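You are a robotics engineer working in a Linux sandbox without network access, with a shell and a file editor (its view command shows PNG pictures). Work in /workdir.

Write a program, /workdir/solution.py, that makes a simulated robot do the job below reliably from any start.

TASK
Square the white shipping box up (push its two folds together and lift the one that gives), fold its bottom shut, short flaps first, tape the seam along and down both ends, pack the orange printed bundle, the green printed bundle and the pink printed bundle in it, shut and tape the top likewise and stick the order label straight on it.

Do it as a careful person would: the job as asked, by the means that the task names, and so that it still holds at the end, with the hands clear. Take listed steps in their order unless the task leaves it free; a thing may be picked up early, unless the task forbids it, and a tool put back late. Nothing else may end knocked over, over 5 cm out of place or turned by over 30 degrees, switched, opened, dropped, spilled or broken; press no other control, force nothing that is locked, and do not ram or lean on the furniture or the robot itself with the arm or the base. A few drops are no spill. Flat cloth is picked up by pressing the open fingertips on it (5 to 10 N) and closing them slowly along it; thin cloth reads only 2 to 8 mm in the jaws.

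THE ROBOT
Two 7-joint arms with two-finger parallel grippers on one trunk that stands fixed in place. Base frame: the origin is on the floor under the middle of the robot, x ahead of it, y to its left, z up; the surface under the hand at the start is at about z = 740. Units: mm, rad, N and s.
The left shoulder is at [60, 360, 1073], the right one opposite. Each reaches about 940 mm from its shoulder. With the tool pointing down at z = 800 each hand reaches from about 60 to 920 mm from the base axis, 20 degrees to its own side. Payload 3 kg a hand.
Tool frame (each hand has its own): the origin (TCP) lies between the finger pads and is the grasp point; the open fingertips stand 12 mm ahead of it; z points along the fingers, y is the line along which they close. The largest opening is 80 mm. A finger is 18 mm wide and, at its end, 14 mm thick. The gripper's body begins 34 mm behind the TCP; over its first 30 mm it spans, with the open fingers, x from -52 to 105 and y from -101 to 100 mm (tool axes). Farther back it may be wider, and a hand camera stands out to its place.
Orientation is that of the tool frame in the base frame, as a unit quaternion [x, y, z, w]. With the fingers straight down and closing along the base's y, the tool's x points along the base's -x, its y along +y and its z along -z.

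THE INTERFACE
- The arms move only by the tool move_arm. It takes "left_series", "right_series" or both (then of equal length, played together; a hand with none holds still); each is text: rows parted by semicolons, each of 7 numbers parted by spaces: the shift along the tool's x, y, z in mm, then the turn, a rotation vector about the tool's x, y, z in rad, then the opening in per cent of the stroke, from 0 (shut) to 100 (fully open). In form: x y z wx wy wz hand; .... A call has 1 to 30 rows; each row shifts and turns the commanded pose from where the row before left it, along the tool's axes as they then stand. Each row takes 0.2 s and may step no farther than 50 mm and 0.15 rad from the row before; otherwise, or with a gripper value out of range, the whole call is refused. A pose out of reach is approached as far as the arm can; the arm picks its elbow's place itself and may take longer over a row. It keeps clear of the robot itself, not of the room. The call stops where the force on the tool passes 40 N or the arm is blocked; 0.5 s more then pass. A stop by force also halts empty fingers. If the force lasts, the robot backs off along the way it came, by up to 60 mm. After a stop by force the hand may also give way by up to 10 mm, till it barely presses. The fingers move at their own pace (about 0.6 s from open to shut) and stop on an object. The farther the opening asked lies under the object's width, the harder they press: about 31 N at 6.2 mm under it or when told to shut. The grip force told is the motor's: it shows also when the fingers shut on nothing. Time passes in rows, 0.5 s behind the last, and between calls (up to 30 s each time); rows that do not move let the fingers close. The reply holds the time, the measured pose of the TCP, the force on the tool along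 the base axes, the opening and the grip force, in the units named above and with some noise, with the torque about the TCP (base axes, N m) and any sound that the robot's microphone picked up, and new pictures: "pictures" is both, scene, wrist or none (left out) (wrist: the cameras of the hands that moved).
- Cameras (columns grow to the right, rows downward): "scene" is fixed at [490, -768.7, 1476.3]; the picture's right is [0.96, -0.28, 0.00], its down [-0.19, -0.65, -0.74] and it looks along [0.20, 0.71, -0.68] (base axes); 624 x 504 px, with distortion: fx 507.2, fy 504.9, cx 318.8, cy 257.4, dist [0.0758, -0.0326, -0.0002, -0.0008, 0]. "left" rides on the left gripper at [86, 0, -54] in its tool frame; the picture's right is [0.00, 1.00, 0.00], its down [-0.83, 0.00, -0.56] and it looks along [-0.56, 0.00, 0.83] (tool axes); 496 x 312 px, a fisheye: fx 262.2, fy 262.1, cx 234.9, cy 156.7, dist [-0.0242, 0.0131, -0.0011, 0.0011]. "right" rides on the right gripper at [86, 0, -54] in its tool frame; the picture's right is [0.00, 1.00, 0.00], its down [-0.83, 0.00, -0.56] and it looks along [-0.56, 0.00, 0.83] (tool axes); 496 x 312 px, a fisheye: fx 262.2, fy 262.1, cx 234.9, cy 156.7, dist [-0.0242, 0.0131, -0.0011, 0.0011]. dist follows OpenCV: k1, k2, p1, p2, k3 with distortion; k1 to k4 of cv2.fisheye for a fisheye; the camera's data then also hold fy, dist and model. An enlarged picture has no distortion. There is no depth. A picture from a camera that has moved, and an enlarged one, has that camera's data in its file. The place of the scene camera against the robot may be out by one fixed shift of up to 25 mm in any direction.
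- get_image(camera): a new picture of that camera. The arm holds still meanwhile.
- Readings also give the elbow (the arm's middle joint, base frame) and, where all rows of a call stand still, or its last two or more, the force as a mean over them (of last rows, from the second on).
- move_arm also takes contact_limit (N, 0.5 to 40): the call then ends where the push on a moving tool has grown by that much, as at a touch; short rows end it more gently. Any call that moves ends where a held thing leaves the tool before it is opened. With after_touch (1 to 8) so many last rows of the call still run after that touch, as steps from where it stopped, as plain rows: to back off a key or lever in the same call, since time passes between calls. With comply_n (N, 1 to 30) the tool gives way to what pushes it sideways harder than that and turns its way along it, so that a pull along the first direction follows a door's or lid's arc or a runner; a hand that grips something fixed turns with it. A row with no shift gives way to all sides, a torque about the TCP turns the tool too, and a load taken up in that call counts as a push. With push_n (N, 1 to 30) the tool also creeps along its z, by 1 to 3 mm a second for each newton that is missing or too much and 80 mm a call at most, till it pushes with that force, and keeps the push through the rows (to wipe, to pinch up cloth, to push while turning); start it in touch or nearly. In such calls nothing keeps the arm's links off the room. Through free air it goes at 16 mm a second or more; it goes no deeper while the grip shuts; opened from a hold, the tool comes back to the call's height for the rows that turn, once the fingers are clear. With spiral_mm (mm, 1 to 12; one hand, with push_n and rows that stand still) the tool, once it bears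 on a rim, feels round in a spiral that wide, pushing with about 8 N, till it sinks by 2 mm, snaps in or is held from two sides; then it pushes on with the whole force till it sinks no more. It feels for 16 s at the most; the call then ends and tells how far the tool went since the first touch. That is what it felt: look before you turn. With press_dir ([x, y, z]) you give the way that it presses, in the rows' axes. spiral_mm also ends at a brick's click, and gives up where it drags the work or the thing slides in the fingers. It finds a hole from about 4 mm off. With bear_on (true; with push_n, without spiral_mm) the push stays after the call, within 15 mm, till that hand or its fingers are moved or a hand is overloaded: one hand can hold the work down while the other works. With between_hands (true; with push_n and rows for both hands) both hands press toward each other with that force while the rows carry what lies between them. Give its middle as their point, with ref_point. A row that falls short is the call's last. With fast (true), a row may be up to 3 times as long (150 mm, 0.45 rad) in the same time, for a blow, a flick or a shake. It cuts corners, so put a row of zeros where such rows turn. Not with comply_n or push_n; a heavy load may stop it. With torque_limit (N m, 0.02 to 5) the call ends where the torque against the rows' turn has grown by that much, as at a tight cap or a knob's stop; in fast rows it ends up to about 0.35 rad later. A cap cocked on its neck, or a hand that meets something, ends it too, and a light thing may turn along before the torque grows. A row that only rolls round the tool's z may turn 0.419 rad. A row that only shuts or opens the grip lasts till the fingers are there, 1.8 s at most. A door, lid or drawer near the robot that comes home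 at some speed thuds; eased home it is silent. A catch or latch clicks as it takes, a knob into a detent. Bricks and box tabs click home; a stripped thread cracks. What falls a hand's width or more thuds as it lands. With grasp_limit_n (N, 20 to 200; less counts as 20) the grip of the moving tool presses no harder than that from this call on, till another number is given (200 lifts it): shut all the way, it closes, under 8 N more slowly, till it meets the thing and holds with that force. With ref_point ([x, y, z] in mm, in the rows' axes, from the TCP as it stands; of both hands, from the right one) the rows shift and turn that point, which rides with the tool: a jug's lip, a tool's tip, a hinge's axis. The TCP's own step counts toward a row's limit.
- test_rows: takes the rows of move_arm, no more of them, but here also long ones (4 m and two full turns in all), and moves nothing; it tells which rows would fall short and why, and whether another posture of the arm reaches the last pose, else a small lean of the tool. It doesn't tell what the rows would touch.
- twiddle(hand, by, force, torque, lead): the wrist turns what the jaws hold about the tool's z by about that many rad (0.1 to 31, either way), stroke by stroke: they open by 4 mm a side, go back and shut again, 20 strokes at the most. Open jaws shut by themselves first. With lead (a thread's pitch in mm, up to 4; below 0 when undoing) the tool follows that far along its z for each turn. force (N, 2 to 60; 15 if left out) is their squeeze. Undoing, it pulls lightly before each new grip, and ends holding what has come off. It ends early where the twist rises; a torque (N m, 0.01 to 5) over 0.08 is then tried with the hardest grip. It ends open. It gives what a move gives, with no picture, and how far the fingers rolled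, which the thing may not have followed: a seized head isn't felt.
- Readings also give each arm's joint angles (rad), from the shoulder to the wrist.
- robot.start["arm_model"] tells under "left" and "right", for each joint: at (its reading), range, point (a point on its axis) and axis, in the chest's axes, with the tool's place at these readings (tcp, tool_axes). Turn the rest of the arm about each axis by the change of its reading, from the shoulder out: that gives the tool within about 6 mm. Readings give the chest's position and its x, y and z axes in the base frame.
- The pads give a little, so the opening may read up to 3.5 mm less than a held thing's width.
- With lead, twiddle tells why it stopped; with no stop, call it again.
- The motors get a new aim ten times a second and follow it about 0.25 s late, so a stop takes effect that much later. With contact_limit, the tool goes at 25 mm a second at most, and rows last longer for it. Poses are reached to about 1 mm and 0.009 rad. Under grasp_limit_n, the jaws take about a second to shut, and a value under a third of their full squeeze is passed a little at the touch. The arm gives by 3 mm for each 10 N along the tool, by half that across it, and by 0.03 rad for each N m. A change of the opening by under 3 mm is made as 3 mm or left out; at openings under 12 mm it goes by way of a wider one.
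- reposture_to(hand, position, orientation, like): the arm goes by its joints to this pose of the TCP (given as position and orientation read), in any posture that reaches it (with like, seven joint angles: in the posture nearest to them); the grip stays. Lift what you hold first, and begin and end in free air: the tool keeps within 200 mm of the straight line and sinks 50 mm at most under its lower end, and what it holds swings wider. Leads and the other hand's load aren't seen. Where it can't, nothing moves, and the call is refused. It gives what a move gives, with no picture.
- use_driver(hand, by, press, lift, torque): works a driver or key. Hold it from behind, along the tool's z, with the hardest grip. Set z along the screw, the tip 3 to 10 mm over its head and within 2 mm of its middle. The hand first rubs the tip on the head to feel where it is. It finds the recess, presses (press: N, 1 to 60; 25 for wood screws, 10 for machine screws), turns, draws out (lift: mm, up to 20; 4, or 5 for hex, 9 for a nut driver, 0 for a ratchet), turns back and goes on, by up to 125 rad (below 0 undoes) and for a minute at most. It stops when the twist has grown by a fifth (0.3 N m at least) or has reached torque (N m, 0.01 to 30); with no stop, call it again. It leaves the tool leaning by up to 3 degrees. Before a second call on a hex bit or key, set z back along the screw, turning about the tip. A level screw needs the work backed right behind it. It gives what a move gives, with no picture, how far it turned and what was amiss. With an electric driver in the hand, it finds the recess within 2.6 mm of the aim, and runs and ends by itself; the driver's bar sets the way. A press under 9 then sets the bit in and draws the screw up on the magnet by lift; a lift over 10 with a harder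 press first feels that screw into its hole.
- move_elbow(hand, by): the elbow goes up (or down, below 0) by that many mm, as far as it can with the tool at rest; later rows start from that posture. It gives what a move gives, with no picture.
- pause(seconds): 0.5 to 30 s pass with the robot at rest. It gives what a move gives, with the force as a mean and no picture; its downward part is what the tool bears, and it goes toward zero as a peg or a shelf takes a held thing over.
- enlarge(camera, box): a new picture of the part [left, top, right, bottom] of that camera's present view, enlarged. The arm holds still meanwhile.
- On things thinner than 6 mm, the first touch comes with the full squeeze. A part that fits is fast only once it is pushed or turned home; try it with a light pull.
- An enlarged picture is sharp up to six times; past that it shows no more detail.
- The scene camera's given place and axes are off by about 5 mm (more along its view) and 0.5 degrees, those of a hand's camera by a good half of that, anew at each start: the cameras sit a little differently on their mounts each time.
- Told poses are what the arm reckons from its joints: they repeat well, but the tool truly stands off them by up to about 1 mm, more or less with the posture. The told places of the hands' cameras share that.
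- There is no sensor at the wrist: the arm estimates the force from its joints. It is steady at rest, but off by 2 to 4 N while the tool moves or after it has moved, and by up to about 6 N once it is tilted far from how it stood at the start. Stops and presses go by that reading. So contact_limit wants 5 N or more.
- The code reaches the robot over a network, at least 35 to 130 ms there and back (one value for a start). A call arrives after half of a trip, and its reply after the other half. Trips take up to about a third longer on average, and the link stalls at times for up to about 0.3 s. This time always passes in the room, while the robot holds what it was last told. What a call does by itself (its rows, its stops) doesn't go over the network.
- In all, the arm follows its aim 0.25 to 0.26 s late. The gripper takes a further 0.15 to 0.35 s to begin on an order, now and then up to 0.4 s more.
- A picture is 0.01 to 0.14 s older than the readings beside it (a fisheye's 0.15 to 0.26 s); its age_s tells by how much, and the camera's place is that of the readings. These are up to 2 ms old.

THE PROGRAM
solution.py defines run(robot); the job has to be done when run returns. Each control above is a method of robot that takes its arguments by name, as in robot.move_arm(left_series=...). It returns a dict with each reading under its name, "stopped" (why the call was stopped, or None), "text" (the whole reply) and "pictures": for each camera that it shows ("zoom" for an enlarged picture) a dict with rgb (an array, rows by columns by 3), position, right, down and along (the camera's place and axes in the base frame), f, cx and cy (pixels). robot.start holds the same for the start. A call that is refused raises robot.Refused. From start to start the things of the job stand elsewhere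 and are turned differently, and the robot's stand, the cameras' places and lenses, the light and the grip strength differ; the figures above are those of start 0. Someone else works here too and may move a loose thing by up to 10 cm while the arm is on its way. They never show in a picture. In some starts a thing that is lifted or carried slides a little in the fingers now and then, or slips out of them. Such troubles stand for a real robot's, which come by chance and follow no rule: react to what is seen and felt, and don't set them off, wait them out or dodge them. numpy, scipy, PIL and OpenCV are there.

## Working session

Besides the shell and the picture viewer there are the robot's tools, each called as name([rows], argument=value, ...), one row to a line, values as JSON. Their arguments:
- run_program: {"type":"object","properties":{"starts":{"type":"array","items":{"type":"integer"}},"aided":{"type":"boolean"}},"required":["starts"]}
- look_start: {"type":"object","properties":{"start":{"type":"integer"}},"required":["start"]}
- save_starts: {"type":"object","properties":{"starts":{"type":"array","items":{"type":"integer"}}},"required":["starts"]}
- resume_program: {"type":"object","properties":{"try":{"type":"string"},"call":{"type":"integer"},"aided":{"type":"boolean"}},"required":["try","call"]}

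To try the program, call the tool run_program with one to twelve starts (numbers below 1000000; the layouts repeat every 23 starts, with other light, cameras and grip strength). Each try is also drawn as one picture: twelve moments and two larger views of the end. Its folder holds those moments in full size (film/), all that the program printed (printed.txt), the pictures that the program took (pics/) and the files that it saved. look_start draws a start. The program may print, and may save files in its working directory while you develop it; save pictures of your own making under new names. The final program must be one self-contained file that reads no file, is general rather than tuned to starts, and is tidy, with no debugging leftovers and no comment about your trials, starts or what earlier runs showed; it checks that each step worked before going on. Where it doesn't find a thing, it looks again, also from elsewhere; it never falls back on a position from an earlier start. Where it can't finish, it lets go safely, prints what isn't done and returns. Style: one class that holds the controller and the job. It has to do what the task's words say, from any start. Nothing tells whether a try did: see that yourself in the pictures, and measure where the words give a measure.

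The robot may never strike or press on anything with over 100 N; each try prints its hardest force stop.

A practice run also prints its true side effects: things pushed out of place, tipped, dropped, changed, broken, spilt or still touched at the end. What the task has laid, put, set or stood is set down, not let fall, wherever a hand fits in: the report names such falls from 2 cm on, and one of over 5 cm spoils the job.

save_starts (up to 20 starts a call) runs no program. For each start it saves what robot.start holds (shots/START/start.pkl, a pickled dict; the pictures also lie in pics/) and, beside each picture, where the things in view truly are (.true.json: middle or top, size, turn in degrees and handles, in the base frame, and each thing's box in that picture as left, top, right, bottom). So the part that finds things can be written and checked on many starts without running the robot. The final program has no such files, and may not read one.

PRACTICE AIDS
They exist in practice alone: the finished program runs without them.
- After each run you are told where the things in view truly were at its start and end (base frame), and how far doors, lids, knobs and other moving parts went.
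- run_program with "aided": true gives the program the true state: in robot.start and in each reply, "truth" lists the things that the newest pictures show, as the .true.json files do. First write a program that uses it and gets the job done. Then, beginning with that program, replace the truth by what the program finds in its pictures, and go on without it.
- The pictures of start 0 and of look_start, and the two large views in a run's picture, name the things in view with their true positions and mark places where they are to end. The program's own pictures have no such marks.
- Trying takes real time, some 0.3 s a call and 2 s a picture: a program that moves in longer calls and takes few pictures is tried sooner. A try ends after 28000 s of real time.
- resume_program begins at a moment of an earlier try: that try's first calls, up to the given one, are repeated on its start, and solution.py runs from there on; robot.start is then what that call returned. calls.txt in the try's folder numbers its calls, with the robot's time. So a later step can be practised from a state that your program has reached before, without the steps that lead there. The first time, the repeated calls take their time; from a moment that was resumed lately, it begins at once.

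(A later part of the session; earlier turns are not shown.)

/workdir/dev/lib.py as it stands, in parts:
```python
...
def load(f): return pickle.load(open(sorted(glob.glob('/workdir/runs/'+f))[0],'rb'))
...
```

run_program(starts=[0,1,3,4,5,8], aided=true)

```text
start 0: the program ran to its end; ended at 376 s after 124 calls; force stops 0; side effects: none; picture: runs/062_start0/film.png
truly, at the start (base frame, mm): white shipping box middle [703.0, 70.0, 742.0], turned -90.0 degrees; orange printed bundle middle [728.0, 265.0, 754.0], turned 1.0 degrees; white shipping box inside top [663.0, 70.0, 823.0], turned -90.0 degrees; green printed bundle middle [734.0, 340.0, 754.0], turned -1.0 degrees; pink printed bundle middle [692.0, 502.0, 754.0], turned 147.0 degrees; order label middle [773.0, -465.0, 815.0], turned -90.0 degrees; white shipping box right bottom flap middle [621.0, -145.0, 745.0], turned to -0.0 degrees (shut 90.0, open 0.0); white shipping box right wall middle [703.0, -145.0, 745.0], turned to 2.0 degrees (shut 90.0, open 0.0); red tape gun middle [742.0, -326.0, 769.0], turned 2.0 degrees; white shipping box back bottom flap middle [617.0, -90.0, 751.0], turned to 0.0 degrees (shut 90.0, open 0.0); white shipping box back wall middle [703.0, -90.0, 751.0], turned to 178.0 degrees (shut 90.0, open 0.0); white shipping box right top flap middle [785.0, -145.0, 745.0], turned to -0.0 degrees (shut 90.0, open 0.0); white shipping box back top flap middle [789.0, -90.0, 751.0], turned to 0.0 degrees (shut 90.0, open 0.0); white shipping box left bottom flap middle [621.0, 125.0, 748.0], turned to 0.0 degrees (shut 90.0, open 0.0); label feeder middle [799.0, -465.0, 777.0], turned -90.0 degrees; white shipping box left wall middle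 [703.0, 125.0, 748.0], turned to 2.0 degrees (shut 90.0, open 0.0)
truly, at the end (base frame, mm): white shipping box middle [634.0, -137.0, 866.0], turned -18.0 degrees; orange printed bundle middle [728.0, 265.0, 754.0], turned 1.0 degrees; white shipping box inside top [659.0, -59.0, 906.0], turned -18.0 degrees; green printed bundle middle [734.0, 340.0, 754.0], turned -1.0 degrees; pink printed bundle middle [692.0, 502.0, 754.0], turned 147.0 degrees; order label middle [773.0, -465.0, 815.0], turned -90.0 degrees; red tape gun middle [711.0, -363.0, 778.0], turned 38.0 degrees; white shipping box front bottom flap middle [646.0, -98.0, 912.0], turned to 90.4 degrees (shut 90.0, open 0.0); white shipping box right bottom flap middle [751.0, -89.0, 907.0], turned to 92.3 degrees (shut 90.0, open 0.0); label feeder middle [799.0, -465.0, 777.0], turned -90.0 degrees; white shipping box right wall middle [790.0, -102.0, 866.0], turned to 89.5 degrees (shut 90.0, open 0.0); white shipping box front top flap middle [634.0, -136.0, 780.0], turned to 1.1 degrees (shut 90.0, open 0.0); white shipping box back bottom flap middle [673.0, -20.0, 912.0], turned to 90.4 degrees (shut 90.0, open 0.0); white shipping box right top flap middle [790.0, -102.0, 784.0], turned to -0.0 degrees (shut 90.0, open 0.0); white shipping box left bottom flap middle [568.0, -29.0, 906.0], turned to 93.5 degrees (shut 90.0, open 0.0); white shipping box back wall middle [686.0, 18.0, 866.0], turned to 90.5 degrees (shut 90.0, open 0.0)
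truly, parts that move: white shipping box right bottom flap turns from 90 (shut) to 0 (open) degrees: -0 at the start, -0 to 151.5 on the way, 92.3 at the end; white shipping box right wall turns from 90 (shut) to 0 (open) degrees: 2 at the start, 2 to 135 on the way, 89.5 at the end; white shipping box back bottom flap turns from 90 (shut) to 0 (open) degrees: 0 at the start, -0.1 to 90.5 on the way, 90.4 at the end; white shipping box back wall turns from 90 (shut) to 0 (open) degrees: 178 at the start, 45 to 178 on the way, 90.5 at the end; white shipping box right top flap turns from 90 (shut) to 0 (open) degrees: -0 at the start, -0 to -0 on the way, -0 at the end; white shipping box back top flap turns from 90 (shut) to 0 (open) degrees: 0 at the start, -0.6 to 0.7 on the way, 0.7 at the end; white shipping box left bottom flap turns from 90 (shut) to 0 (open) degrees: 0 at the start, 0 to 153.7 on the way, 93.5 at the end; white shipping box left wall turns from 90 (shut) to 0 (open) degrees: 2 at the start, 2 to 135 on the way, 89.5 at the end
== survey 0
   search v3 0.85 0.99 0.81 0.77 0.63 e[ 0 -2  1] e[ 4 -2  0] e[-1 -1  0] e[-1 -1  0] e[ 0 -1 -1]
   flat v4 0.98 [705.4  -8.4 -90.1] d[ 4  3 -1] c0  
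== open 11
   flat v5 0.82 [606.9 -40.5 -89.8] d[1 0 0] c0  
   sleeve v6 0.71 0.36 [607.3 -32.5 -89.7] d[ 0 -7  0] c64 64.7 
== tip 33
   upturned v7 0.65 0.32 [656.4 -30.  -90. ] d[1 2 0] c92 90.1 
== short 48
   half shut v8 0.91 0.42 [655.9 -28.3 -89.8] d[0 2 0] c0 89.8 
== carry 56
   half shut v9 0.88 [659.9 -57.5 -19.6] d[4 0 0] c0 89.8 
== long 68
== tape1 77
   gun v10 1.00 [ 649. -348.    2.] 
   gun in hand [-1.7  0.1 -7.7] [91.3 17.6 -9. ]
   far wall -0.5881963366374237 -20
   top 8.800000000000004 7.5
   near wall 4.178324569679262
   cut at 40
  !! call 123 stopped in row 30 (right hand): the held thing left the tool; the commanded pose is now the measured one []
  !! thud at 123
FAILED stopped in row 30 (right hand): the held thing left the tool; the commanded pose is now the measured one [('<lambda>', 1147), ('tape', 961), ('return_gun', 872), ('move', 1183), ('move', 405)]
failed #123 t=376 L[ 520 300 1130] f[-0.2 0.2 -0.8] w32 R[ 708 -345 1024] f[ 0.9 -0.6 0. ] w0
      BOX[634, -137, 866] y-18 t90 Bw=90 bbf=90 fbf=90 ftf=1 lbf=94 rbf=92 rtf=-0 rw=90
[[0.037, -0.291, 0.084, 2.232, 0.028, 1.201, 0.105], [0.122, 0.246, -0.105, 1.934, 0.037, 0.75, -0.042]]

start 1: the program ran to its end; ended at 37 s after 22 calls; force stops 1, the hardest at 47 N; side effects: order orange is still touched; picture: runs/062_start1/film.png
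truly, at the start (base frame, mm): white shipping box middle [654.0, -73.0, 742.0], turned -96.0 degrees; orange printed bundle middle [696.0, 145.0, 754.0], turned 5.0 degrees; white shipping box inside top [615.0, -69.0, 823.0], turned -96.0 degrees; green printed bundle middle [728.0, 234.0, 754.0], turned -3.0 degrees; pink printed bundle middle [723.0, 315.0, 754.0], turned 6.0 degrees; order label middle [711.0, -589.0, 815.0], turned -100.0 degrees; white shipping box back bottom flap middle [552.0, -223.0, 751.0], turned to 0.0 degrees (shut 90.0, open 0.0); white shipping box back wall middle [638.0, -232.0, 751.0], turned to 178.0 degrees (shut 90.0, open 0.0); white shipping box right bottom flap middle [550.0, -278.0, 745.0], turned to -0.0 degrees (shut 90.0, open 0.0); white shipping box right wall middle [632.0, -287.0, 745.0], turned to 2.0 degrees (shut 90.0, open 0.0); white shipping box back top flap middle [724.0, -241.0, 751.0], turned to 0.0 degrees (shut 90.0, open 0.0); white shipping box front bottom flap middle [569.0, -64.0, 742.0], turned to 0.0 degrees (shut 90.0, open 0.0); white shipping box right top flap middle [714.0, -295.0, 745.0], turned to -0.0 degrees (shut 90.0, open 0.0); white shipping box left bottom flap middle [578.0, -10.0, 748.0], turned to 0.0 degrees (shut 90.0, open 0.0); white shipping box left wall middle [660.0, -18.0, 748.0], turned to 2.0 degrees (shut 90.0, open 0.0); white shipping box front top flap middle [740.0, -82.0, 742.0], turned to 0.0 degrees (shut 90.0, open 0.0)
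truly, at the end (base frame, mm): orange printed bundle middle [698.0, 143.0, 754.0], turned 5.0 degrees; white shipping box inside top [565.0, -43.0, 823.0], turned -90.0 degrees; green printed bundle middle [728.0, 234.0, 754.0], turned -3.0 degrees; pink printed bundle middle [723.0, 315.0, 754.0], turned 6.0 degrees; order label middle [711.0, -589.0, 815.0], turned -100.0 degrees; white shipping box right wall middle [606.0, -258.0, 745.0], turned to 2.0 degrees (shut 90.0, open 0.0); white shipping box left wall middle [604.0, 13.0, 748.0], turned to 2.0 degrees (shut 90.0, open 0.0); white shipping box right bottom flap middle [524.0, -258.0, 745.0], turned to -0.0 degrees (shut 90.0, open 0.0); white shipping box right top flap middle [689.0, -257.0, 745.0], turned to -0.0 degrees (shut 90.0, open 0.0); white shipping box left top flap middle [687.0, 13.0, 748.0], turned to 0.0 degrees (shut 90.0, open 0.0); white shipping box left bottom flap middle [522.0, 12.0, 748.0], turned to 0.0 degrees (shut 90.0, open 0.0); white shipping box back wall middle [606.0, -202.0, 751.0], turned to 178.0 degrees (shut 90.0, open 0.0); white shipping box back bottom flap middle [520.0, -203.0, 751.0], turned to 0.0 degrees (shut 90.0, open 0.0); white shipping box back top flap middle [692.0, -202.0, 751.0], turned to 0.0 degrees (shut 90.0, open 0.0); white shipping box front top flap middle [691.0, -42.0, 742.0], turned to 0.1 degrees (shut 90.0, open 0.0); white shipping box front bottom flap middle [518.0, -43.0, 742.0], turned to 0.1 degrees (shut 90.0, open 0.0)
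truly, parts that move: white shipping box back bottom flap turns from 90 (shut) to 0 (open) degrees: 0 at the start, 0 to 0 on the way, 0 at the end; white shipping box back wall turns from 90 (shut) to 0 (open) degrees: 178 at the start, 178 to 178 on the way, 178 at the end; white shipping box right bottom flap turns from 90 (shut) to 0 (open) degrees: -0 at the start, -0 to -0 on the way, -0 at the end; white shipping box right wall turns from 90 (shut) to 0 (open) degrees: 2 at the start, 2 to 2 on the way, 2 at the end; white shipping box back top flap turns from 90 (shut) to 0 (open) degrees: 0 at the start, 0 to 0 on the way, 0 at the end; white shipping box front bottom flap turns from 90 (shut) to 0 (open) degrees: 0 at the start, 0 to 0.1 on the way, 0.1 at the end; white shipping box right top flap turns from 90 (shut) to 0 (open) degrees: -0 at the start, -0 to -0 on the way, -0 at the end; white shipping box left bottom flap turns from 90 (shut) to 0 (open) degrees: 0 at the start, 0 to 0 on the way, 0 at the end
== survey 0
   search v3 0.92 1.00 0.86 0.74 0.59 [ 699. -424.   -2.] e[1 2 0] e[-1  0  0] e[-3  0  0] e[-2 -1  0]
   flat v4 0.96 [ 646.1 -151.3  -96. ] d[ 0  1 -1] c0  
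== open 11
   flat v5 0.80 [ 604.6 -120.8  -89.6] d[ 0 -1  0] c0  
  !! call 21 stopped in row 4 (left hand): the force on the tool passed its limit at 47 N (the readings are from after the stop); the commanded pose is now the measured one []
FAILED stopped in row 4 (left hand): the force on the tool passed its limit at 47 N (the readings are from after the stop); the commanded pose is now the measured one [('<lambda>', 1145), ('advance', 1135), ('open_flat', 639), ('both', 418), ('move', 1183), ('move', 405)]
failed #21 t=37 L[605 110 780] f[-0.7 0. 1.7] w0 R[ 606 -354 765] f[-0.1 -0.2 0.2] w0
      Bw=178 bbf=0 btf=0 fbf=0 ftf=0 lbf=0 ltf=0 lw=2 rbf=-0
[[0.229, 0.635, 0.194, 2.0, -0.243, 0.529, -0.972], [0.031, 0.559, -0.017, 2.201, 0.03, 0.382, -1.59]]

start 3: the program ran to its end; ended at 321 s after 102 calls; force stops 0; side effects: tape gun is still touched; picture: runs/062_start3/film.png
truly, at the start (base frame, mm): white shipping box middle [673.0, 49.0, 742.0], turned -89.0 degrees; orange printed bundle middle [853.0, -87.0, 754.0], turned -90.0 degrees; white shipping box inside top [633.0, 48.0, 823.0], turned -89.0 degrees; green printed bundle middle [749.0, 271.0, 754.0], turned -165.0 degrees; pink printed bundle middle [842.0, 438.0, 754.0], turned -11.0 degrees; order label middle [691.0, -555.0, 815.0], turned -67.0 degrees; white shipping box back bottom flap middle [589.0, -112.0, 751.0], turned to 0.0 degrees (shut 90.0, open 0.0); white shipping box back wall middle [675.0, -111.0, 751.0], turned to 178.0 degrees (shut 90.0, open 0.0); red tape gun middle [742.0, -357.0, 769.0], turned -1.0 degrees; white shipping box back top flap middle [762.0, -110.0, 751.0], turned to 0.0 degrees (shut 90.0, open 0.0); white shipping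 box front bottom flap middle [586.0, 48.0, 742.0], turned to 0.0 degrees (shut 90.0, open 0.0); label feeder middle [715.0, -545.0, 777.0], turned -67.0 degrees; white shipping box front top flap middle [759.0, 50.0, 742.0], turned to 0.0 degrees (shut 90.0, open 0.0); white shipping box left bottom flap middle [589.0, 103.0, 748.0], turned to 0.0 degrees (shut 90.0, open 0.0); white shipping box left wall middle [672.0, 104.0, 748.0], turned to 2.0 degrees (shut 90.0, open 0.0); white shipping box left top flap middle [754.0, 105.0, 748.0], turned to 0.0 degrees (shut 90.0, open 0.0)
truly, at the end (base frame, mm): white shipping box middle [625.0, -145.0, 866.0], turned -20.0 degrees; orange printed bundle middle [853.0, -87.0, 754.0], turned -90.0 degrees; white shipping box inside top [652.0, -68.0, 906.0], turned -20.0 degrees; green printed bundle middle [749.0, 271.0, 754.0], turned -165.0 degrees; pink printed bundle middle [842.0, 438.0, 754.0], turned -11.0 degrees; order label middle [691.0, -555.0, 815.0], turned -67.0 degrees; white shipping box back bottom flap middle [667.0, -30.0, 912.0], turned to 90.4 degrees (shut 90.0, open 0.0); red tape gun middle [703.0, -85.0, 1066.0], turned 163.0 degrees; white shipping box back wall middle [680.0, 9.0, 866.0], turned to 90.3 degrees (shut 90.0, open 0.0); white shipping box right bottom flap middle [743.0, -100.0, 906.0], turned to 92.6 degrees (shut 90.0, open 0.0); white shipping box front bottom flap middle [639.0, -107.0, 912.0], turned to 90.5 degrees (shut 90.0, open 0.0); white shipping box left bottom flap middle [562.0, -36.0, 906.0], turned to 92.6 degrees (shut 90.0, open 0.0); white shipping box back top flap middle [680.0, 8.0, 780.0], turned to 0.4 degrees (shut 90.0, open 0.0); white shipping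 box left wall middle [524.0, -22.0, 866.0], turned to 89.7 degrees (shut 90.0, open 0.0); white shipping box right top flap middle [782.0, -114.0, 784.0], turned to 0.0 degrees (shut 90.0, open 0.0); white shipping box left top flap middle [524.0, -22.0, 784.0], turned to -0.0 degrees (shut 90.0, open 0.0)
truly, parts that move: white shipping box back bottom flap turns from 90 (shut) to 0 (open) degrees: 0 at the start, 0 to 90.5 on the way, 90.4 at the end; white shipping box back wall turns from 90 (shut) to 0 (open) degrees: 178 at the start, 45 to 178 on the way, 90.3 at the end; white shipping box back top flap turns from 90 (shut) to 0 (open) degrees: 0 at the start, -0.3 to 0.8 on the way, 0.4 at the end; white shipping box front bottom flap turns from 90 (shut) to 0 (open) degrees: 0 at the start, -0.1 to 90.5 on the way, 90.5 at the end; white shipping box front top flap turns from 90 (shut) to 0 (open) degrees: 0 at the start, 0 to 1.8 on the way, 1.6 at the end; white shipping box left bottom flap turns from 90 (shut) to 0 (open) degrees: 0 at the start, 0 to 152.3 on the way, 92.6 at the end; white shipping box left wall turns from 90 (shut) to 0 (open) degrees: 2 at the start, 2 to 135 on the way, 89.7 at the end; white shipping box left top flap turns from 90 (shut) to 0 (open) degrees: 0 at the start, 0 to 0 on the way, -0 at the end
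== survey 0
   search v3 0.87 0.99 0.77 0.81 0.47 e[-3  0  0] e[-2  1  0] e[-2 -2 -1] e[ 0 -2  0] e[-1 -5  0]
   flat v4 0.92 [672.9 -32.  -89.1] d[ 0  2 -1] c0  
== open 11
   flat v5 0.81 [606.4 -63.2 -89.9] d[2 2 0] c0  
   sleeve v6 0.67 0.37 [606.8 -58.8 -90.5] d[  0 -10  -1] c81 81.8 
== tip 33
   upturned v7 0.80 0.36 [654.6 -59.3 -91.1] d[ 0  0 -1] c91 91.0 
== short 48
   half shut v8 0.96 0.50 [654.6 -59.8 -90.9] d[0 0 0] c0 90.0 
== carry 56
   half shut v9 0.87 [651.4 -67.1 -19.6] d[-3 -1  0] c0 90.3 
== long 68
== tape1 77
   gun v10 1.00 [ 646. -373.   -1.] 
   gun in hand [ 1.6  0.3 -0.6] [95.7 16.7 -1.4]
   far wall 3.715459409781346 -22
   top 11.200000000000003 7.6000000000000005
  !! call 101 stopped in row 21 (left hand): the arm was blocked; the commanded pose is now the measured one []
FAILED stopped in row 21 (left hand): the arm was blocked; the commanded pose is now the measured one [('<lambda>', 1147), ('tape', 938), ('hold_taped_part', 967), ('move', 1183), ('move', 405)]
failed #101 t=320 L[702 -13 952] f[ 0.5 1.6 -1. ] w32 R[ 688 -78 1105] f[ 4. -1.3 -5.2] w22
      BOX[625, -145, 866] y-20 t90 Bw=90 bbf=90 btf=0 fbf=90 lbf=93 lw=90 rbf=93 rtf=0 rw=90
[[0.087, 0.976, 0.499, 1.037, -2.876, -0.59, 1.497], [0.047, 0.243, 0.22, 1.967, 1.721, 0.934, 0.953]]

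start 4: the program ran to its end; ended at 320 s after 104 calls; force stops 0; side effects: tape gun is still touched; picture: runs/062_start4/film.png
truly, at the start (base frame, mm): white shipping box middle [670.0, 129.0, 742.0], turned -94.0 degrees; orange printed bundle middle [731.0, 357.0, 754.0], turned -2.0 degrees; white shipping box inside top [631.0, 132.0, 823.0], turned -94.0 degrees; green printed bundle middle [729.0, 480.0, 754.0], turned 0.0 degrees; pink printed bundle middle [709.0, 568.0, 754.0], turned -179.0 degrees; order label middle [833.0, -398.0, 815.0], turned -78.0 degrees; white shipping box back bottom flap middle [572.0, -23.0, 751.0], turned to 0.0 degrees (shut 90.0, open 0.0); white shipping box right bottom flap middle [572.0, -79.0, 745.0], turned to -0.0 degrees (shut 90.0, open 0.0); white shipping box back wall middle [658.0, -30.0, 751.0], turned to 178.0 degrees (shut 90.0, open 0.0); white shipping box right wall middle [654.0, -85.0, 745.0], turned to 2.0 degrees (shut 90.0, open 0.0); white shipping box front bottom flap middle [584.0, 136.0, 742.0], turned to 0.0 degrees (shut 90.0, open 0.0); white shipping box back top flap middle [744.0, -37.0, 751.0], turned to 0.0 degrees (shut 90.0, open 0.0); white shipping box right top flap middle [736.0, -91.0, 745.0], turned to -0.0 degrees (shut 90.0, open 0.0); white shipping box left bottom flap middle [592.0, 191.0, 748.0], turned to 0.0 degrees (shut 90.0, open 0.0); white shipping box left wall middle [674.0, 184.0, 748.0], turned to 2.0 degrees (shut 90.0, open 0.0); white shipping box front top flap middle [756.0, 123.0, 742.0], turned to 0.0 degrees (shut 90.0, open 0.0)
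truly, at the end (base frame, mm): white shipping box middle [628.0, -36.0, 866.0], turned -20.0 degrees; orange printed bundle middle [731.0, 357.0, 754.0], turned -2.0 degrees; white shipping box inside top [656.0, 41.0, 906.0], turned -20.0 degrees; green printed bundle middle [729.0, 480.0, 754.0], turned 0.0 degrees; pink printed bundle middle [709.0, 568.0, 754.0], turned -179.0 degrees; order label middle [833.0, -398.0, 815.0], turned -78.0 degrees; red tape gun middle [705.0, 23.0, 1066.0], turned 125.0 degrees; white shipping box back bottom flap middle [671.0, 79.0, 912.0], turned to 90.4 degrees (shut 90.0, open 0.0); white shipping box front bottom flap middle [642.0, 3.0, 912.0], turned to 90.5 degrees (shut 90.0, open 0.0); white shipping box right bottom flap middle [747.0, 9.0, 906.0], turned to 93.5 degrees (shut 90.0, open 0.0); white shipping box back wall middle [685.0, 118.0, 866.0], turned to 90.7 degrees (shut 90.0, open 0.0); white shipping box left bottom flap middle [566.0, 73.0, 905.0], turned to 94.5 degrees (shut 90.0, open 0.0); white shipping box left wall middle [528.0, 87.0, 866.0], turned to 89.3 degrees (shut 90.0, open 0.0); white shipping box right wall middle [785.0, -5.0, 866.0], turned to 89.3 degrees (shut 90.0, open 0.0); white shipping box left top flap middle [528.0, 87.0, 784.0], turned to 0.0 degrees (shut 90.0, open 0.0); white shipping box right top flap middle [785.0, -5.0, 784.0], turned to -0.0 degrees (shut 90.0, open 0.0)
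truly, parts that move: white shipping box back bottom flap turns from 90 (shut) to 0 (open) degrees: 0 at the start, -0.3 to 90.5 on the way, 90.4 at the end; white shipping box right bottom flap turns from 90 (shut) to 0 (open) degrees: -0 at the start, -0 to 153.6 on the way, 93.5 at the end; white shipping box back wall turns from 90 (shut) to 0 (open) degrees: 178 at the start, 45 to 178 on the way, 90.7 at the end; white shipping box right wall turns from 90 (shut) to 0 (open) degrees: 2 at the start, 2 to 135 on the way, 89.3 at the end; white shipping box front bottom flap turns from 90 (shut) to 0 (open) degrees: 0 at the start, -0.1 to 90.5 on the way, 90.5 at the end; white shipping box back top flap turns from 90 (shut) to 0 (open) degrees: 0 at the start, 0 to 0.8 on the way, 0.8 at the end; white shipping box right top flap turns from 90 (shut) to 0 (open) degrees: -0 at the start, -0 to -0 on the way, -0 at the end; white shipping box left bottom flap turns from 90 (shut) to 0 (open) degrees: 0 at the start, 0 to 154.7 on the way, 94.5 at the end
== survey 0
   search v3 0.80 0.97 0.84 0.78 0.65 [ 709. -247.   -2.] e[ 2 -1  1] e[ 2 -1  0] e[ 2 -2 -1] e[ 2 -1  0]
   flat v4 0.95 [664.1  50.2 -94.3] d[-1  2  0] c0  
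== open 11
   flat v5 0.82 [608.9  50.8 -90.5] d[ 2  1 -1] c0  
   sleeve v6 0.73 0.33 [608.3  58.2 -90.5] d[-1 -8  0] c64 64.2 
== tip 33
   upturned v7 0.76 0.35 [657.1  58.2 -90.7] d[1 0 0] c90 89.6 
== short 48
   half shut v8 0.91 0.46 [657.9  57.7 -90.7] d[1 0 0] c0 89.3 
== carry 56
   half shut v9 0.90 [656.4  40.1 -19.8] d[0 0 0] c0 89.3 
== long 68
== tape1 77
   gun v10 1.00 [ 710. -244.   -3.] 
   gun in hand [-0.8  1.   1.3] [93.2 17.9  0.9]
   far wall 0.10157364487116638 -18
   top 10.000000000000004 7.9
  !! call 103 None ['left hand out of reach, approached as far as the arm can: row 11 (row 11: joint 5, 6 at its end (1 is at the shoulder); short by 21.0 mm and 0.14 rad)']
FAILED a pose is out of reach [('<lambda>', 1147), ('tape', 938), ('hold_taped_part', 967), ('move', 1183), ('move', 405)]
failed #103 t=320 L[ 626 258 1010] f[ 2.5 -3. 0. ] w32 R[ 689 31 1103] f[-0.1 -2.5 3.9] w22
      BOX[628, -36, 866] y-20 t90 Bw=91 bbf=90 fbf=90 lbf=94 ltf=0 lw=89 rbf=94 rtf=-0 rw=89
[[-0.693, 0.496, 0.798, 1.77, -2.855, -0.572, 2.025], [0.168, 0.365, 0.318, 1.808, 1.806, 0.73, 0.934]]

start 5: the program ran to its end; ended at 185 s after 58 calls; force stops 0; side effects: none; picture: runs/062_start5/film.png
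truly, at the start (base frame, mm): white shipping box middle [680.0, 23.0, 742.0], turned -74.0 degrees; orange printed bundle middle [897.0, 216.0, 754.0], turned 180.0 degrees; white shipping box inside top [642.0, 12.0, 823.0], turned -74.0 degrees; green printed bundle middle [805.0, 300.0, 754.0], turned 4.0 degrees; pink printed bundle middle [834.0, 398.0, 754.0], turned 165.0 degrees; order label middle [875.0, -541.0, 815.0], turned -110.0 degrees; white shipping box back bottom flap middle [641.0, -154.0, 751.0], turned to 0.0 degrees (shut 90.0, open 0.0); white shipping box front bottom flap middle [597.0, 0.0, 742.0], turned to 0.0 degrees (shut 90.0, open 0.0); white shipping box back wall middle [724.0, -130.0, 751.0], turned to 178.0 degrees (shut 90.0, open 0.0); white shipping box left wall middle [664.0, 76.0, 748.0], turned to 2.0 degrees (shut 90.0, open 0.0); white shipping box left bottom flap middle [585.0, 54.0, 748.0], turned to 0.0 degrees (shut 90.0, open 0.0); white shipping box left top flap middle [744.0, 99.0, 748.0], turned to 0.0 degrees (shut 90.0, open 0.0); white shipping box front top flap middle [763.0, 47.0, 742.0], turned to 0.0 degrees (shut 90.0, open 0.0); white shipping box back top flap middle [807.0, -106.0, 751.0], turned to 0.0 degrees (shut 90.0, open 0.0); red tape gun middle [773.0, -357.0, 769.0], turned 2.0 degrees
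truly, at the end (base frame, mm): white shipping box middle [625.0, -46.0, 866.0], turned -89.0 degrees; orange printed bundle middle [897.0, 216.0, 754.0], turned 180.0 degrees; white shipping box inside top [707.0, -45.0, 906.0], turned -89.0 degrees; green printed bundle middle [805.0, 300.0, 754.0], turned 4.0 degrees; pink printed bundle middle [834.0, 398.0, 754.0], turned 165.0 degrees; order label middle [875.0, -541.0, 815.0], turned -110.0 degrees; white shipping box front bottom flap middle [625.0, -46.0, 953.0], turned to 0.1 degrees (shut 90.0, open 0.0); white shipping box back bottom flap middle [788.0, -42.0, 953.0], turned to 0.0 degrees (shut 90.0, open 0.0); white shipping box right bottom flap middle [708.0, -141.0, 907.0], turned to 91.7 degrees (shut 90.0, open 0.0); white shipping box left bottom flap middle [705.0, 52.0, 906.0], turned to 93.1 degrees (shut 90.0, open 0.0); white shipping box right wall middle [710.0, -181.0, 866.0], turned to 90.2 degrees (shut 90.0, open 0.0); white shipping box left wall middle [704.0, 92.0, 866.0], turned to 90.2 degrees (shut 90.0, open 0.0); white shipping box back wall middle [788.0, -42.0, 866.0], turned to 89.8 degrees (shut 90.0, open 0.0); white shipping box right top flap middle [709.0, -181.0, 784.0], turned to -0.0 degrees (shut 90.0, open 0.0); white shipping box front top flap middle [625.0, -46.0, 780.0], turned to 0.8 degrees (shut 90.0, open 0.0); white shipping box left top flap middle [704.0, 92.0, 784.0], turned to 0.0 degrees (shut 90.0, open 0.0)
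truly, parts that move: white shipping box back bottom flap turns from 90 (shut) to 0 (open) degrees: 0 at the start, 0 to 0 on the way, 0 at the end; white shipping box front bottom flap turns from 90 (shut) to 0 (open) degrees: 0 at the start, 0 to 0.1 on the way, 0.1 at the end; white shipping box back wall turns from 90 (shut) to 0 (open) degrees: 178 at the start, 45 to 178 on the way, 89.8 at the end; white shipping box left wall turns from 90 (shut) to 0 (open) degrees: 2 at the start, 2 to 135 on the way, 90.2 at the end; white shipping box left bottom flap turns from 90 (shut) to 0 (open) degrees: 0 at the start, 0 to 152.7 on the way, 93.1 at the end; white shipping box left top flap turns from 90 (shut) to 0 (open) degrees: 0 at the start, 0 to 0 on the way, 0 at the end; white shipping box front top flap turns from 90 (shut) to 0 (open) degrees: 0 at the start, 0 to 0.9 on the way, 0.8 at the end; white shipping box back top flap turns from 90 (shut) to 0 (open) degrees: 0 at the start, 0 to 1.1 on the way, 0.9 at the end
== survey 0
   search v3 0.79 0.57 0.54 0.57 0.46 [ 682. -381.    2.] e[-1 -3 -2] e[-5  1  0] e[-4  0  1] e[-4 -1  0]
   flat v4 0.99 [702.2 -50.5 -73.9] d[ 2  5 -1] c0  
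== open 11
   flat v5 0.84 [657.8 -55.8 -89.5] d[ 2 -1  1] c0  
   sleeve v6 0.69 0.38 [657.6 -45.3 -89.5] d[ 0 -4  0] c65 64.7 
== tip 33
   upturned v7 0.70 0.31 [707.8 -44.5 -88.7] d[2 1 1] c89 89.2 
== short 48
   half shut v8 0.95 0.49 [707.2 -40.8 -88.7] d[0 4 0] c0 90.2 
== carry 56
  !! call 57 None ['left hand out of reach, approached as far as the arm can: row 5 (row 5: the arm is stretched; short by 23.0 mm and 0.0 rad)']
FAILED a pose is out of reach [('<lambda>', 1146), ('carry_to_station', 748), ('take_long_flaps', 695), ('travel', 442), ('move', 1183), ('move', 405)]
failed #57 t=185 L[ 773 60 1085] f[-0.1 -0.2 0.5] w40 R[ 626 -132 1071] f[0.8 0.6 0.9] w40
      BOX[625, -46, 866] y-89 t90 Bw=90 bbf=0 fbf=0 ftf=1 lbf=93 ltf=0 lw=90 rbf=92 rtf=-0 rw=90
[[0.347, 1.007, 0.176, 0.471, -0.15, 1.669, -1.117], [0.216, 0.192, 0.178, 1.824, -0.031, 1.129, -1.19]]

start 8: the program ran to its end; ended at 355 s after 114 calls; force stops 0; side effects: order box back bottom is still touched; tape gun is still touched; picture: runs/062_start8/film.png
truly, at the start (base frame, mm): white shipping box middle [703.0, 70.0, 742.0], turned -90.0 degrees; orange printed bundle middle [714.0, 252.0, 754.0], turned -3.0 degrees; white shipping box inside top [663.0, 70.0, 823.0], turned -90.0 degrees; green printed bundle middle [603.0, 434.0, 754.0], turned 99.0 degrees; pink printed bundle middle [801.0, 433.0, 754.0], turned -82.0 degrees; order label middle [695.0, -482.0, 815.0], turned -95.0 degrees; white shipping box back bottom flap middle [617.0, -90.0, 751.0], turned to 0.0 degrees (shut 90.0, open 0.0); white shipping box right bottom flap middle [621.0, -145.0, 745.0], turned to -0.0 degrees (shut 90.0, open 0.0); white shipping box front bottom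 flap middle [617.0, 70.0, 742.0], turned to 0.0 degrees (shut 90.0, open 0.0); white shipping box back wall middle [703.0, -90.0, 751.0], turned to 178.0 degrees (shut 90.0, open 0.0); white shipping box left bottom flap middle [621.0, 125.0, 748.0], turned to 0.0 degrees (shut 90.0, open 0.0); white shipping box right wall middle [703.0, -145.0, 745.0], turned to 2.0 degrees (shut 90.0, open 0.0); white shipping box left wall middle [703.0, 125.0, 748.0], turned to 2.0 degrees (shut 90.0, open 0.0); white shipping box back top flap middle [789.0, -90.0, 751.0], turned to 0.0 degrees (shut 90.0, open 0.0); red tape gun middle [732.0, -285.0, 769.0], turned 0.0 degrees; white shipping box front top flap middle [789.0, 70.0, 742.0], turned to 0.0 degrees (shut 90.0, open 0.0)
truly, at the end (base frame, mm): white shipping box middle [661.0, -128.0, 866.0], turned -15.0 degrees; orange printed bundle middle [714.0, 252.0, 754.0], turned -3.0 degrees; white shipping box inside top [682.0, -49.0, 906.0], turned -15.0 degrees; green printed bundle middle [603.0, 434.0, 754.0], turned 99.0 degrees; pink printed bundle middle [801.0, 433.0, 754.0], turned -82.0 degrees; order label middle [695.0, -482.0, 815.0], turned -95.0 degrees; white shipping box back bottom flap middle [694.0, -10.0, 912.0], turned to 90.3 degrees (shut 90.0, open 0.0); red tape gun middle [456.0, 30.0, 1034.0], turned -18.0 degrees; white shipping box back wall middle [705.0, 30.0, 866.0], turned to 90.6 degrees (shut 90.0, open 0.0); white shipping box right bottom flap middle [776.0, -74.0, 906.0], turned to 93.1 degrees (shut 90.0, open 0.0); white shipping box front bottom flap middle [671.0, -89.0, 912.0], turned to 90.4 degrees (shut 90.0, open 0.0); white shipping box right wall middle [815.0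, -84.0, 866.0], turned to 89.4 degrees (shut 90.0, open 0.0); white shipping box left bottom flap middle [590.0, -24.0, 906.0], turned to 93.2 degrees (shut 90.0, open 0.0); white shipping box back top flap middle [705.0, 30.0, 780.0], turned to -0.8 degrees (shut 90.0, open 0.0); white shipping box right top flap middle [815.0, -85.0, 784.0], turned to 0.0 degrees (shut 90.0, open 0.0); white shipping box left wall middle [550.0, -14.0, 866.0], turned to 89.4 degrees (shut 90.0, open 0.0)
truly, parts that move: white shipping box back bottom flap turns from 90 (shut) to 0 (open) degrees: 0 at the start, -0.3 to 90.5 on the way, 90.3 at the end; white shipping box right bottom flap turns from 90 (shut) to 0 (open) degrees: -0 at the start, -0 to 152.9 on the way, 93.1 at the end; white shipping box front bottom flap turns from 90 (shut) to 0 (open) degrees: 0 at the start, 0 to 90.5 on the way, 90.4 at the end; white shipping box back wall turns from 90 (shut) to 0 (open) degrees: 178 at the start, 45 to 178 on the way, 90.6 at the end; white shipping box left bottom flap turns from 90 (shut) to 0 (open) degrees: 0 at the start, 0 to 151.4 on the way, 93.2 at the end; white shipping box right wall turns from 90 (shut) to 0 (open) degrees: 2 at the start, 2 to 135 on the way, 89.4 at the end; white shipping box left wall turns from 90 (shut) to 0 (open) degrees: 2 at the start, 2 to 135 on the way, 89.4 at the end; white shipping box back top flap turns from 90 (shut) to 0 (open) degrees: 0 at the start, -1 to 0.8 on the way, -0.8 at the end
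== survey 0
   search v3 0.88 1.00 0.80 0.82 0.47 e[-4 -1  0] e[-3 -2  0] e[ 0 -2 -1] e[ 1 -2  0] e[ 0 -3  0]
   flat v4 0.87 [703.1 -13.1 -90.3] d[ 2 -1 -1] c0  
== open 11
   flat v5 0.79 [605.4 -14.2 -89.9] d[1 1 0] c0  
   sleeve v6 0.68 0.38 [604.8  -7.5 -90.1] d[ 0 -8  0] c64 64.1 
== tip 33
   upturned v7 0.67 0.34 [652.6  -8.3 -90.3] d[-2 -1  0] c91 89.2 
== short 48
   half shut v8 0.87 0.35 [653.4 -12.  -90.3] d[ 1 -4  0] c0 89.3 
== carry 56
   half shut v9 0.90 [651.4 -42.4 -19.6] d[-3  0  0] c0 89.7 
== long 68
== tape1 77
   gun v10 1.00 [ 636. -304.    0.] 
   gun in hand [2.6 0.5 4.1] [95.6 17.7 -3.7]
   far wall 1.2755038026030547 -22
   top 12.400000000000002 8.3
FAILED the tape gun does not meet the box [('<lambda>', 1147), ('tape', 944), ('feel_wall', 895)]
failed #113 t=354 L[733 0 929] f[ 2.2 -0.4 4.8] w32 R[ 418 44 1039] f[-14.5 3. 8.4] w23
      BOX[661, -128, 866] y-15 t90 Bw=91 bbf=90 fbf=90 ftf=1 lbf=93 lw=89 rbf=93 rtf=0 rw=89
[[2.824, -1.312, -1.89, 1.206, -0.611, 1.147, -1.293], [0.183, -0.155, 0.606, 2.609, 2.766, 0.862, -0.675]]
```

View /workdir/runs/062_start0/film.png

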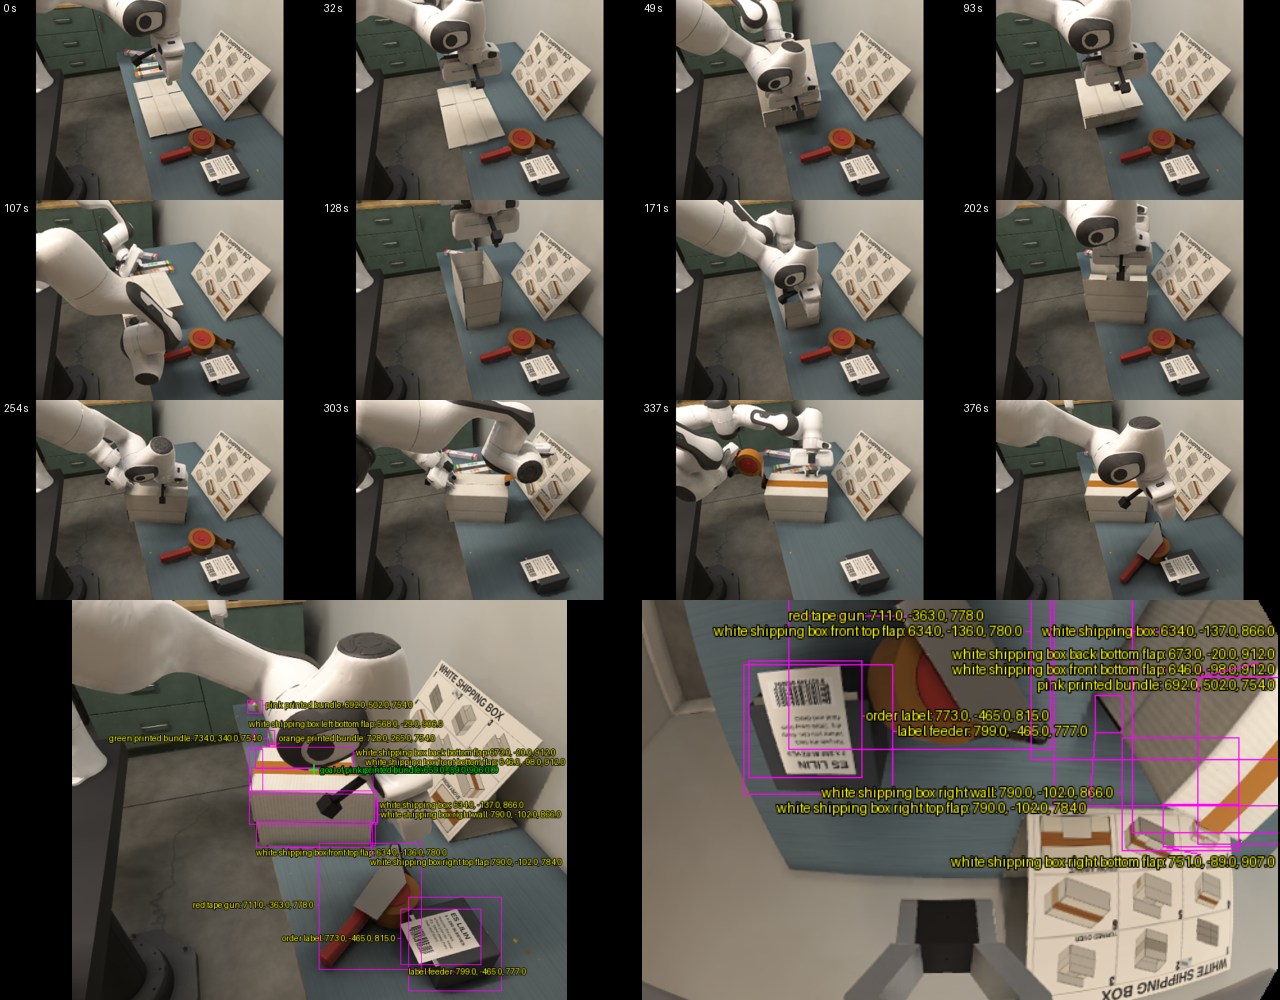

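```bash
cd /workdir; sed -n 76,125p runs/062_start0/calls.txt | cut -c1-110 | head -20; cat dev/base.py | head -60; python3 - <<'E'
import pickle
d=pickle.load(open('/workdir/runs/062_start0/v11_held_gun.pkl','rb')); print(d['truth']['red tape gun']); print(d['reading']['text']); 
d=pickle.load(open('/workdir/runs/062_start8/v11_held_gun.pkl','rb')); print(d['truth']['red tape gun']); print(d['reading']['left_joint angles'],d['reading']['right_gripper_force'],d['reading']['right_ft_torque'],d['reading']['right_contact_force'])
E
```

```text
76 254.0 s move_arm
77 255.4 s move_arm
78 259.7 s move_arm
79 259.8 s get_image
80 261.5 s move_arm
81 262.4 s move_arm
82 264.2 s move_arm
83 266.4 s move_arm
84 272.9 s move_arm
85 279.5 s move_arm
86 281.8 s move_arm
87 281.9 s get_image
88 284.8 s move_arm
89 285.9 s move_arm
90 287.3 s move_arm
91 288.4 s move_arm
92 289.6 s move_arm
93 291.2 s move_arm
94 294.5 s move_arm
95 301.1 s move_arm
import numpy as np, cv2, json, pickle
from scipy.spatial.transform import Rotation as Rot, Slerp
np.set_printoptions(precision=1, suppress=True, linewidth=200)

def unit(v):
    v = np.asarray(v, float)
    return v / np.linalg.norm(v)

def frame(z, y=None, x=None):
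    z = unit(z)
    if y is not None:
        y = unit(np.asarray(y, float) - z * np.dot(y, z))
        return np.column_stack([np.cross(y, z), y, z])
    x = unit(np.asarray(x, float) - z * np.dot(x, z))
    return np.column_stack([x, np.cross(z, x), z])

def rot(axis, deg):
    return Rot.from_rotvec(unit(axis) * np.radians(deg)).as_matrix()

DOWN = frame([0, 0, -1], y=[0, 1, 0])

class Fail(Exception): pass

class Bot:
    def __init__(s, robot):
        s.r = robot
        s.last = robot.start
        s.grip = {h: 0. if robot.start[h + '_gripper_force'] > 1 else float(np.clip(robot.start[h + '_width'] / 0.8, 0, 100)) for h in ('left', 'right')}
        s.cmd = {h: (s.pos(h), s.ori(h)) for h in ('left', 'right')}
        s.n = 0
    def pos(s, h): return np.array(s.last[h + '_position'], float)
    def ori(s, h): return Rot.from_quat(s.last[h + '_orientation']).as_matrix()
    def force(s, h): return np.array(s.last[h + '_contact_force'], float)
    def take(s, rep):
        s.last = {**s.last, **rep}
        return rep
    def sync(s, *hands):
        for h in hands or ('left', 'right'): s.cmd[h] = (s.pos(h), s.ori(h))
    def show(s, tag=''):
        o = [tag, 't=%.0f' % s.last['time'], str(s.last.get('stopped') or '')[:62]]
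        for h in ('left', 'right'):
            o.append('%s%s f%s w%.0f e%.0f' % (h[0].upper(), np.round(s.pos(h)).astype(int), s.force(h), s.last[h + '_width'], np.linalg.norm(s.pos(h) - s.cmd[h][0])))
        print(' '.join(' '.join(o).split()))
    def move(s, left=None, right=None, step=45., turn=0.14, hold=0, test=False, soft=False, **kw):
        ways = {h: w for h, w in (('left', left), ('right', right)) if w is not None}
        ways = {h: [w] if isinstance(w, tuple) else list(w) for h, w in ways.items()}
        n = max(len(w) for w in ways.values())
        cur = {h: s.cmd[h] for h in ways}
        poses = {h: [] for h in ways}
        for i in range(n):
            seg = {}
            for h, w in ways.items():
                p, R, g = (tuple(w[min(i, len(w) - 1)]) + (None, None))[:3]
                p = cur[h][0] if p is None else np.asarray(p, float)
                R = cur[h][1] if R is None else R
                if g is not None: s.grip[h] = g
                seg[h] = (p, R, Rot.from_matrix(cur[h][1].T @ R).as_rotvec())
            k = max(1, *[int(np.ceil(max(np.linalg.norm(seg[h][0] - cur[h][0]) / step, np.linalg.norm(seg[h][2]) / turn))) for h in ways])
            for h in ways:
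                for j in range(1, k + 1):
{'name': 'red tape gun', 'centre': [852.0, -117.0, 1102.0], 'size': [307.0, 125.0, 58.0], 'yaw': 65.0, 'tilt': 91, 'foot_top_z': [948.0, 1256.0], 'handles': [[835.0, -112.0, 1195.0]]}
taken
{'name': 'red tape gun', 'centre': [842.0, -106.0, 1098.0], 'size': [307.0, 125.0, 58.0], 'yaw': 70.0, 'tilt': 95, 'foot_top_z': [943.0, 1254.0], 'handles': [[823.0, -108.0, 1191.0]]}
[0.358, 0.302, 0.201, 2.173, -1.747, 0.178, 1.866] 20.7 [0.08, -0.16, -0.11] [-2.2, -0.3, -5.7]
```

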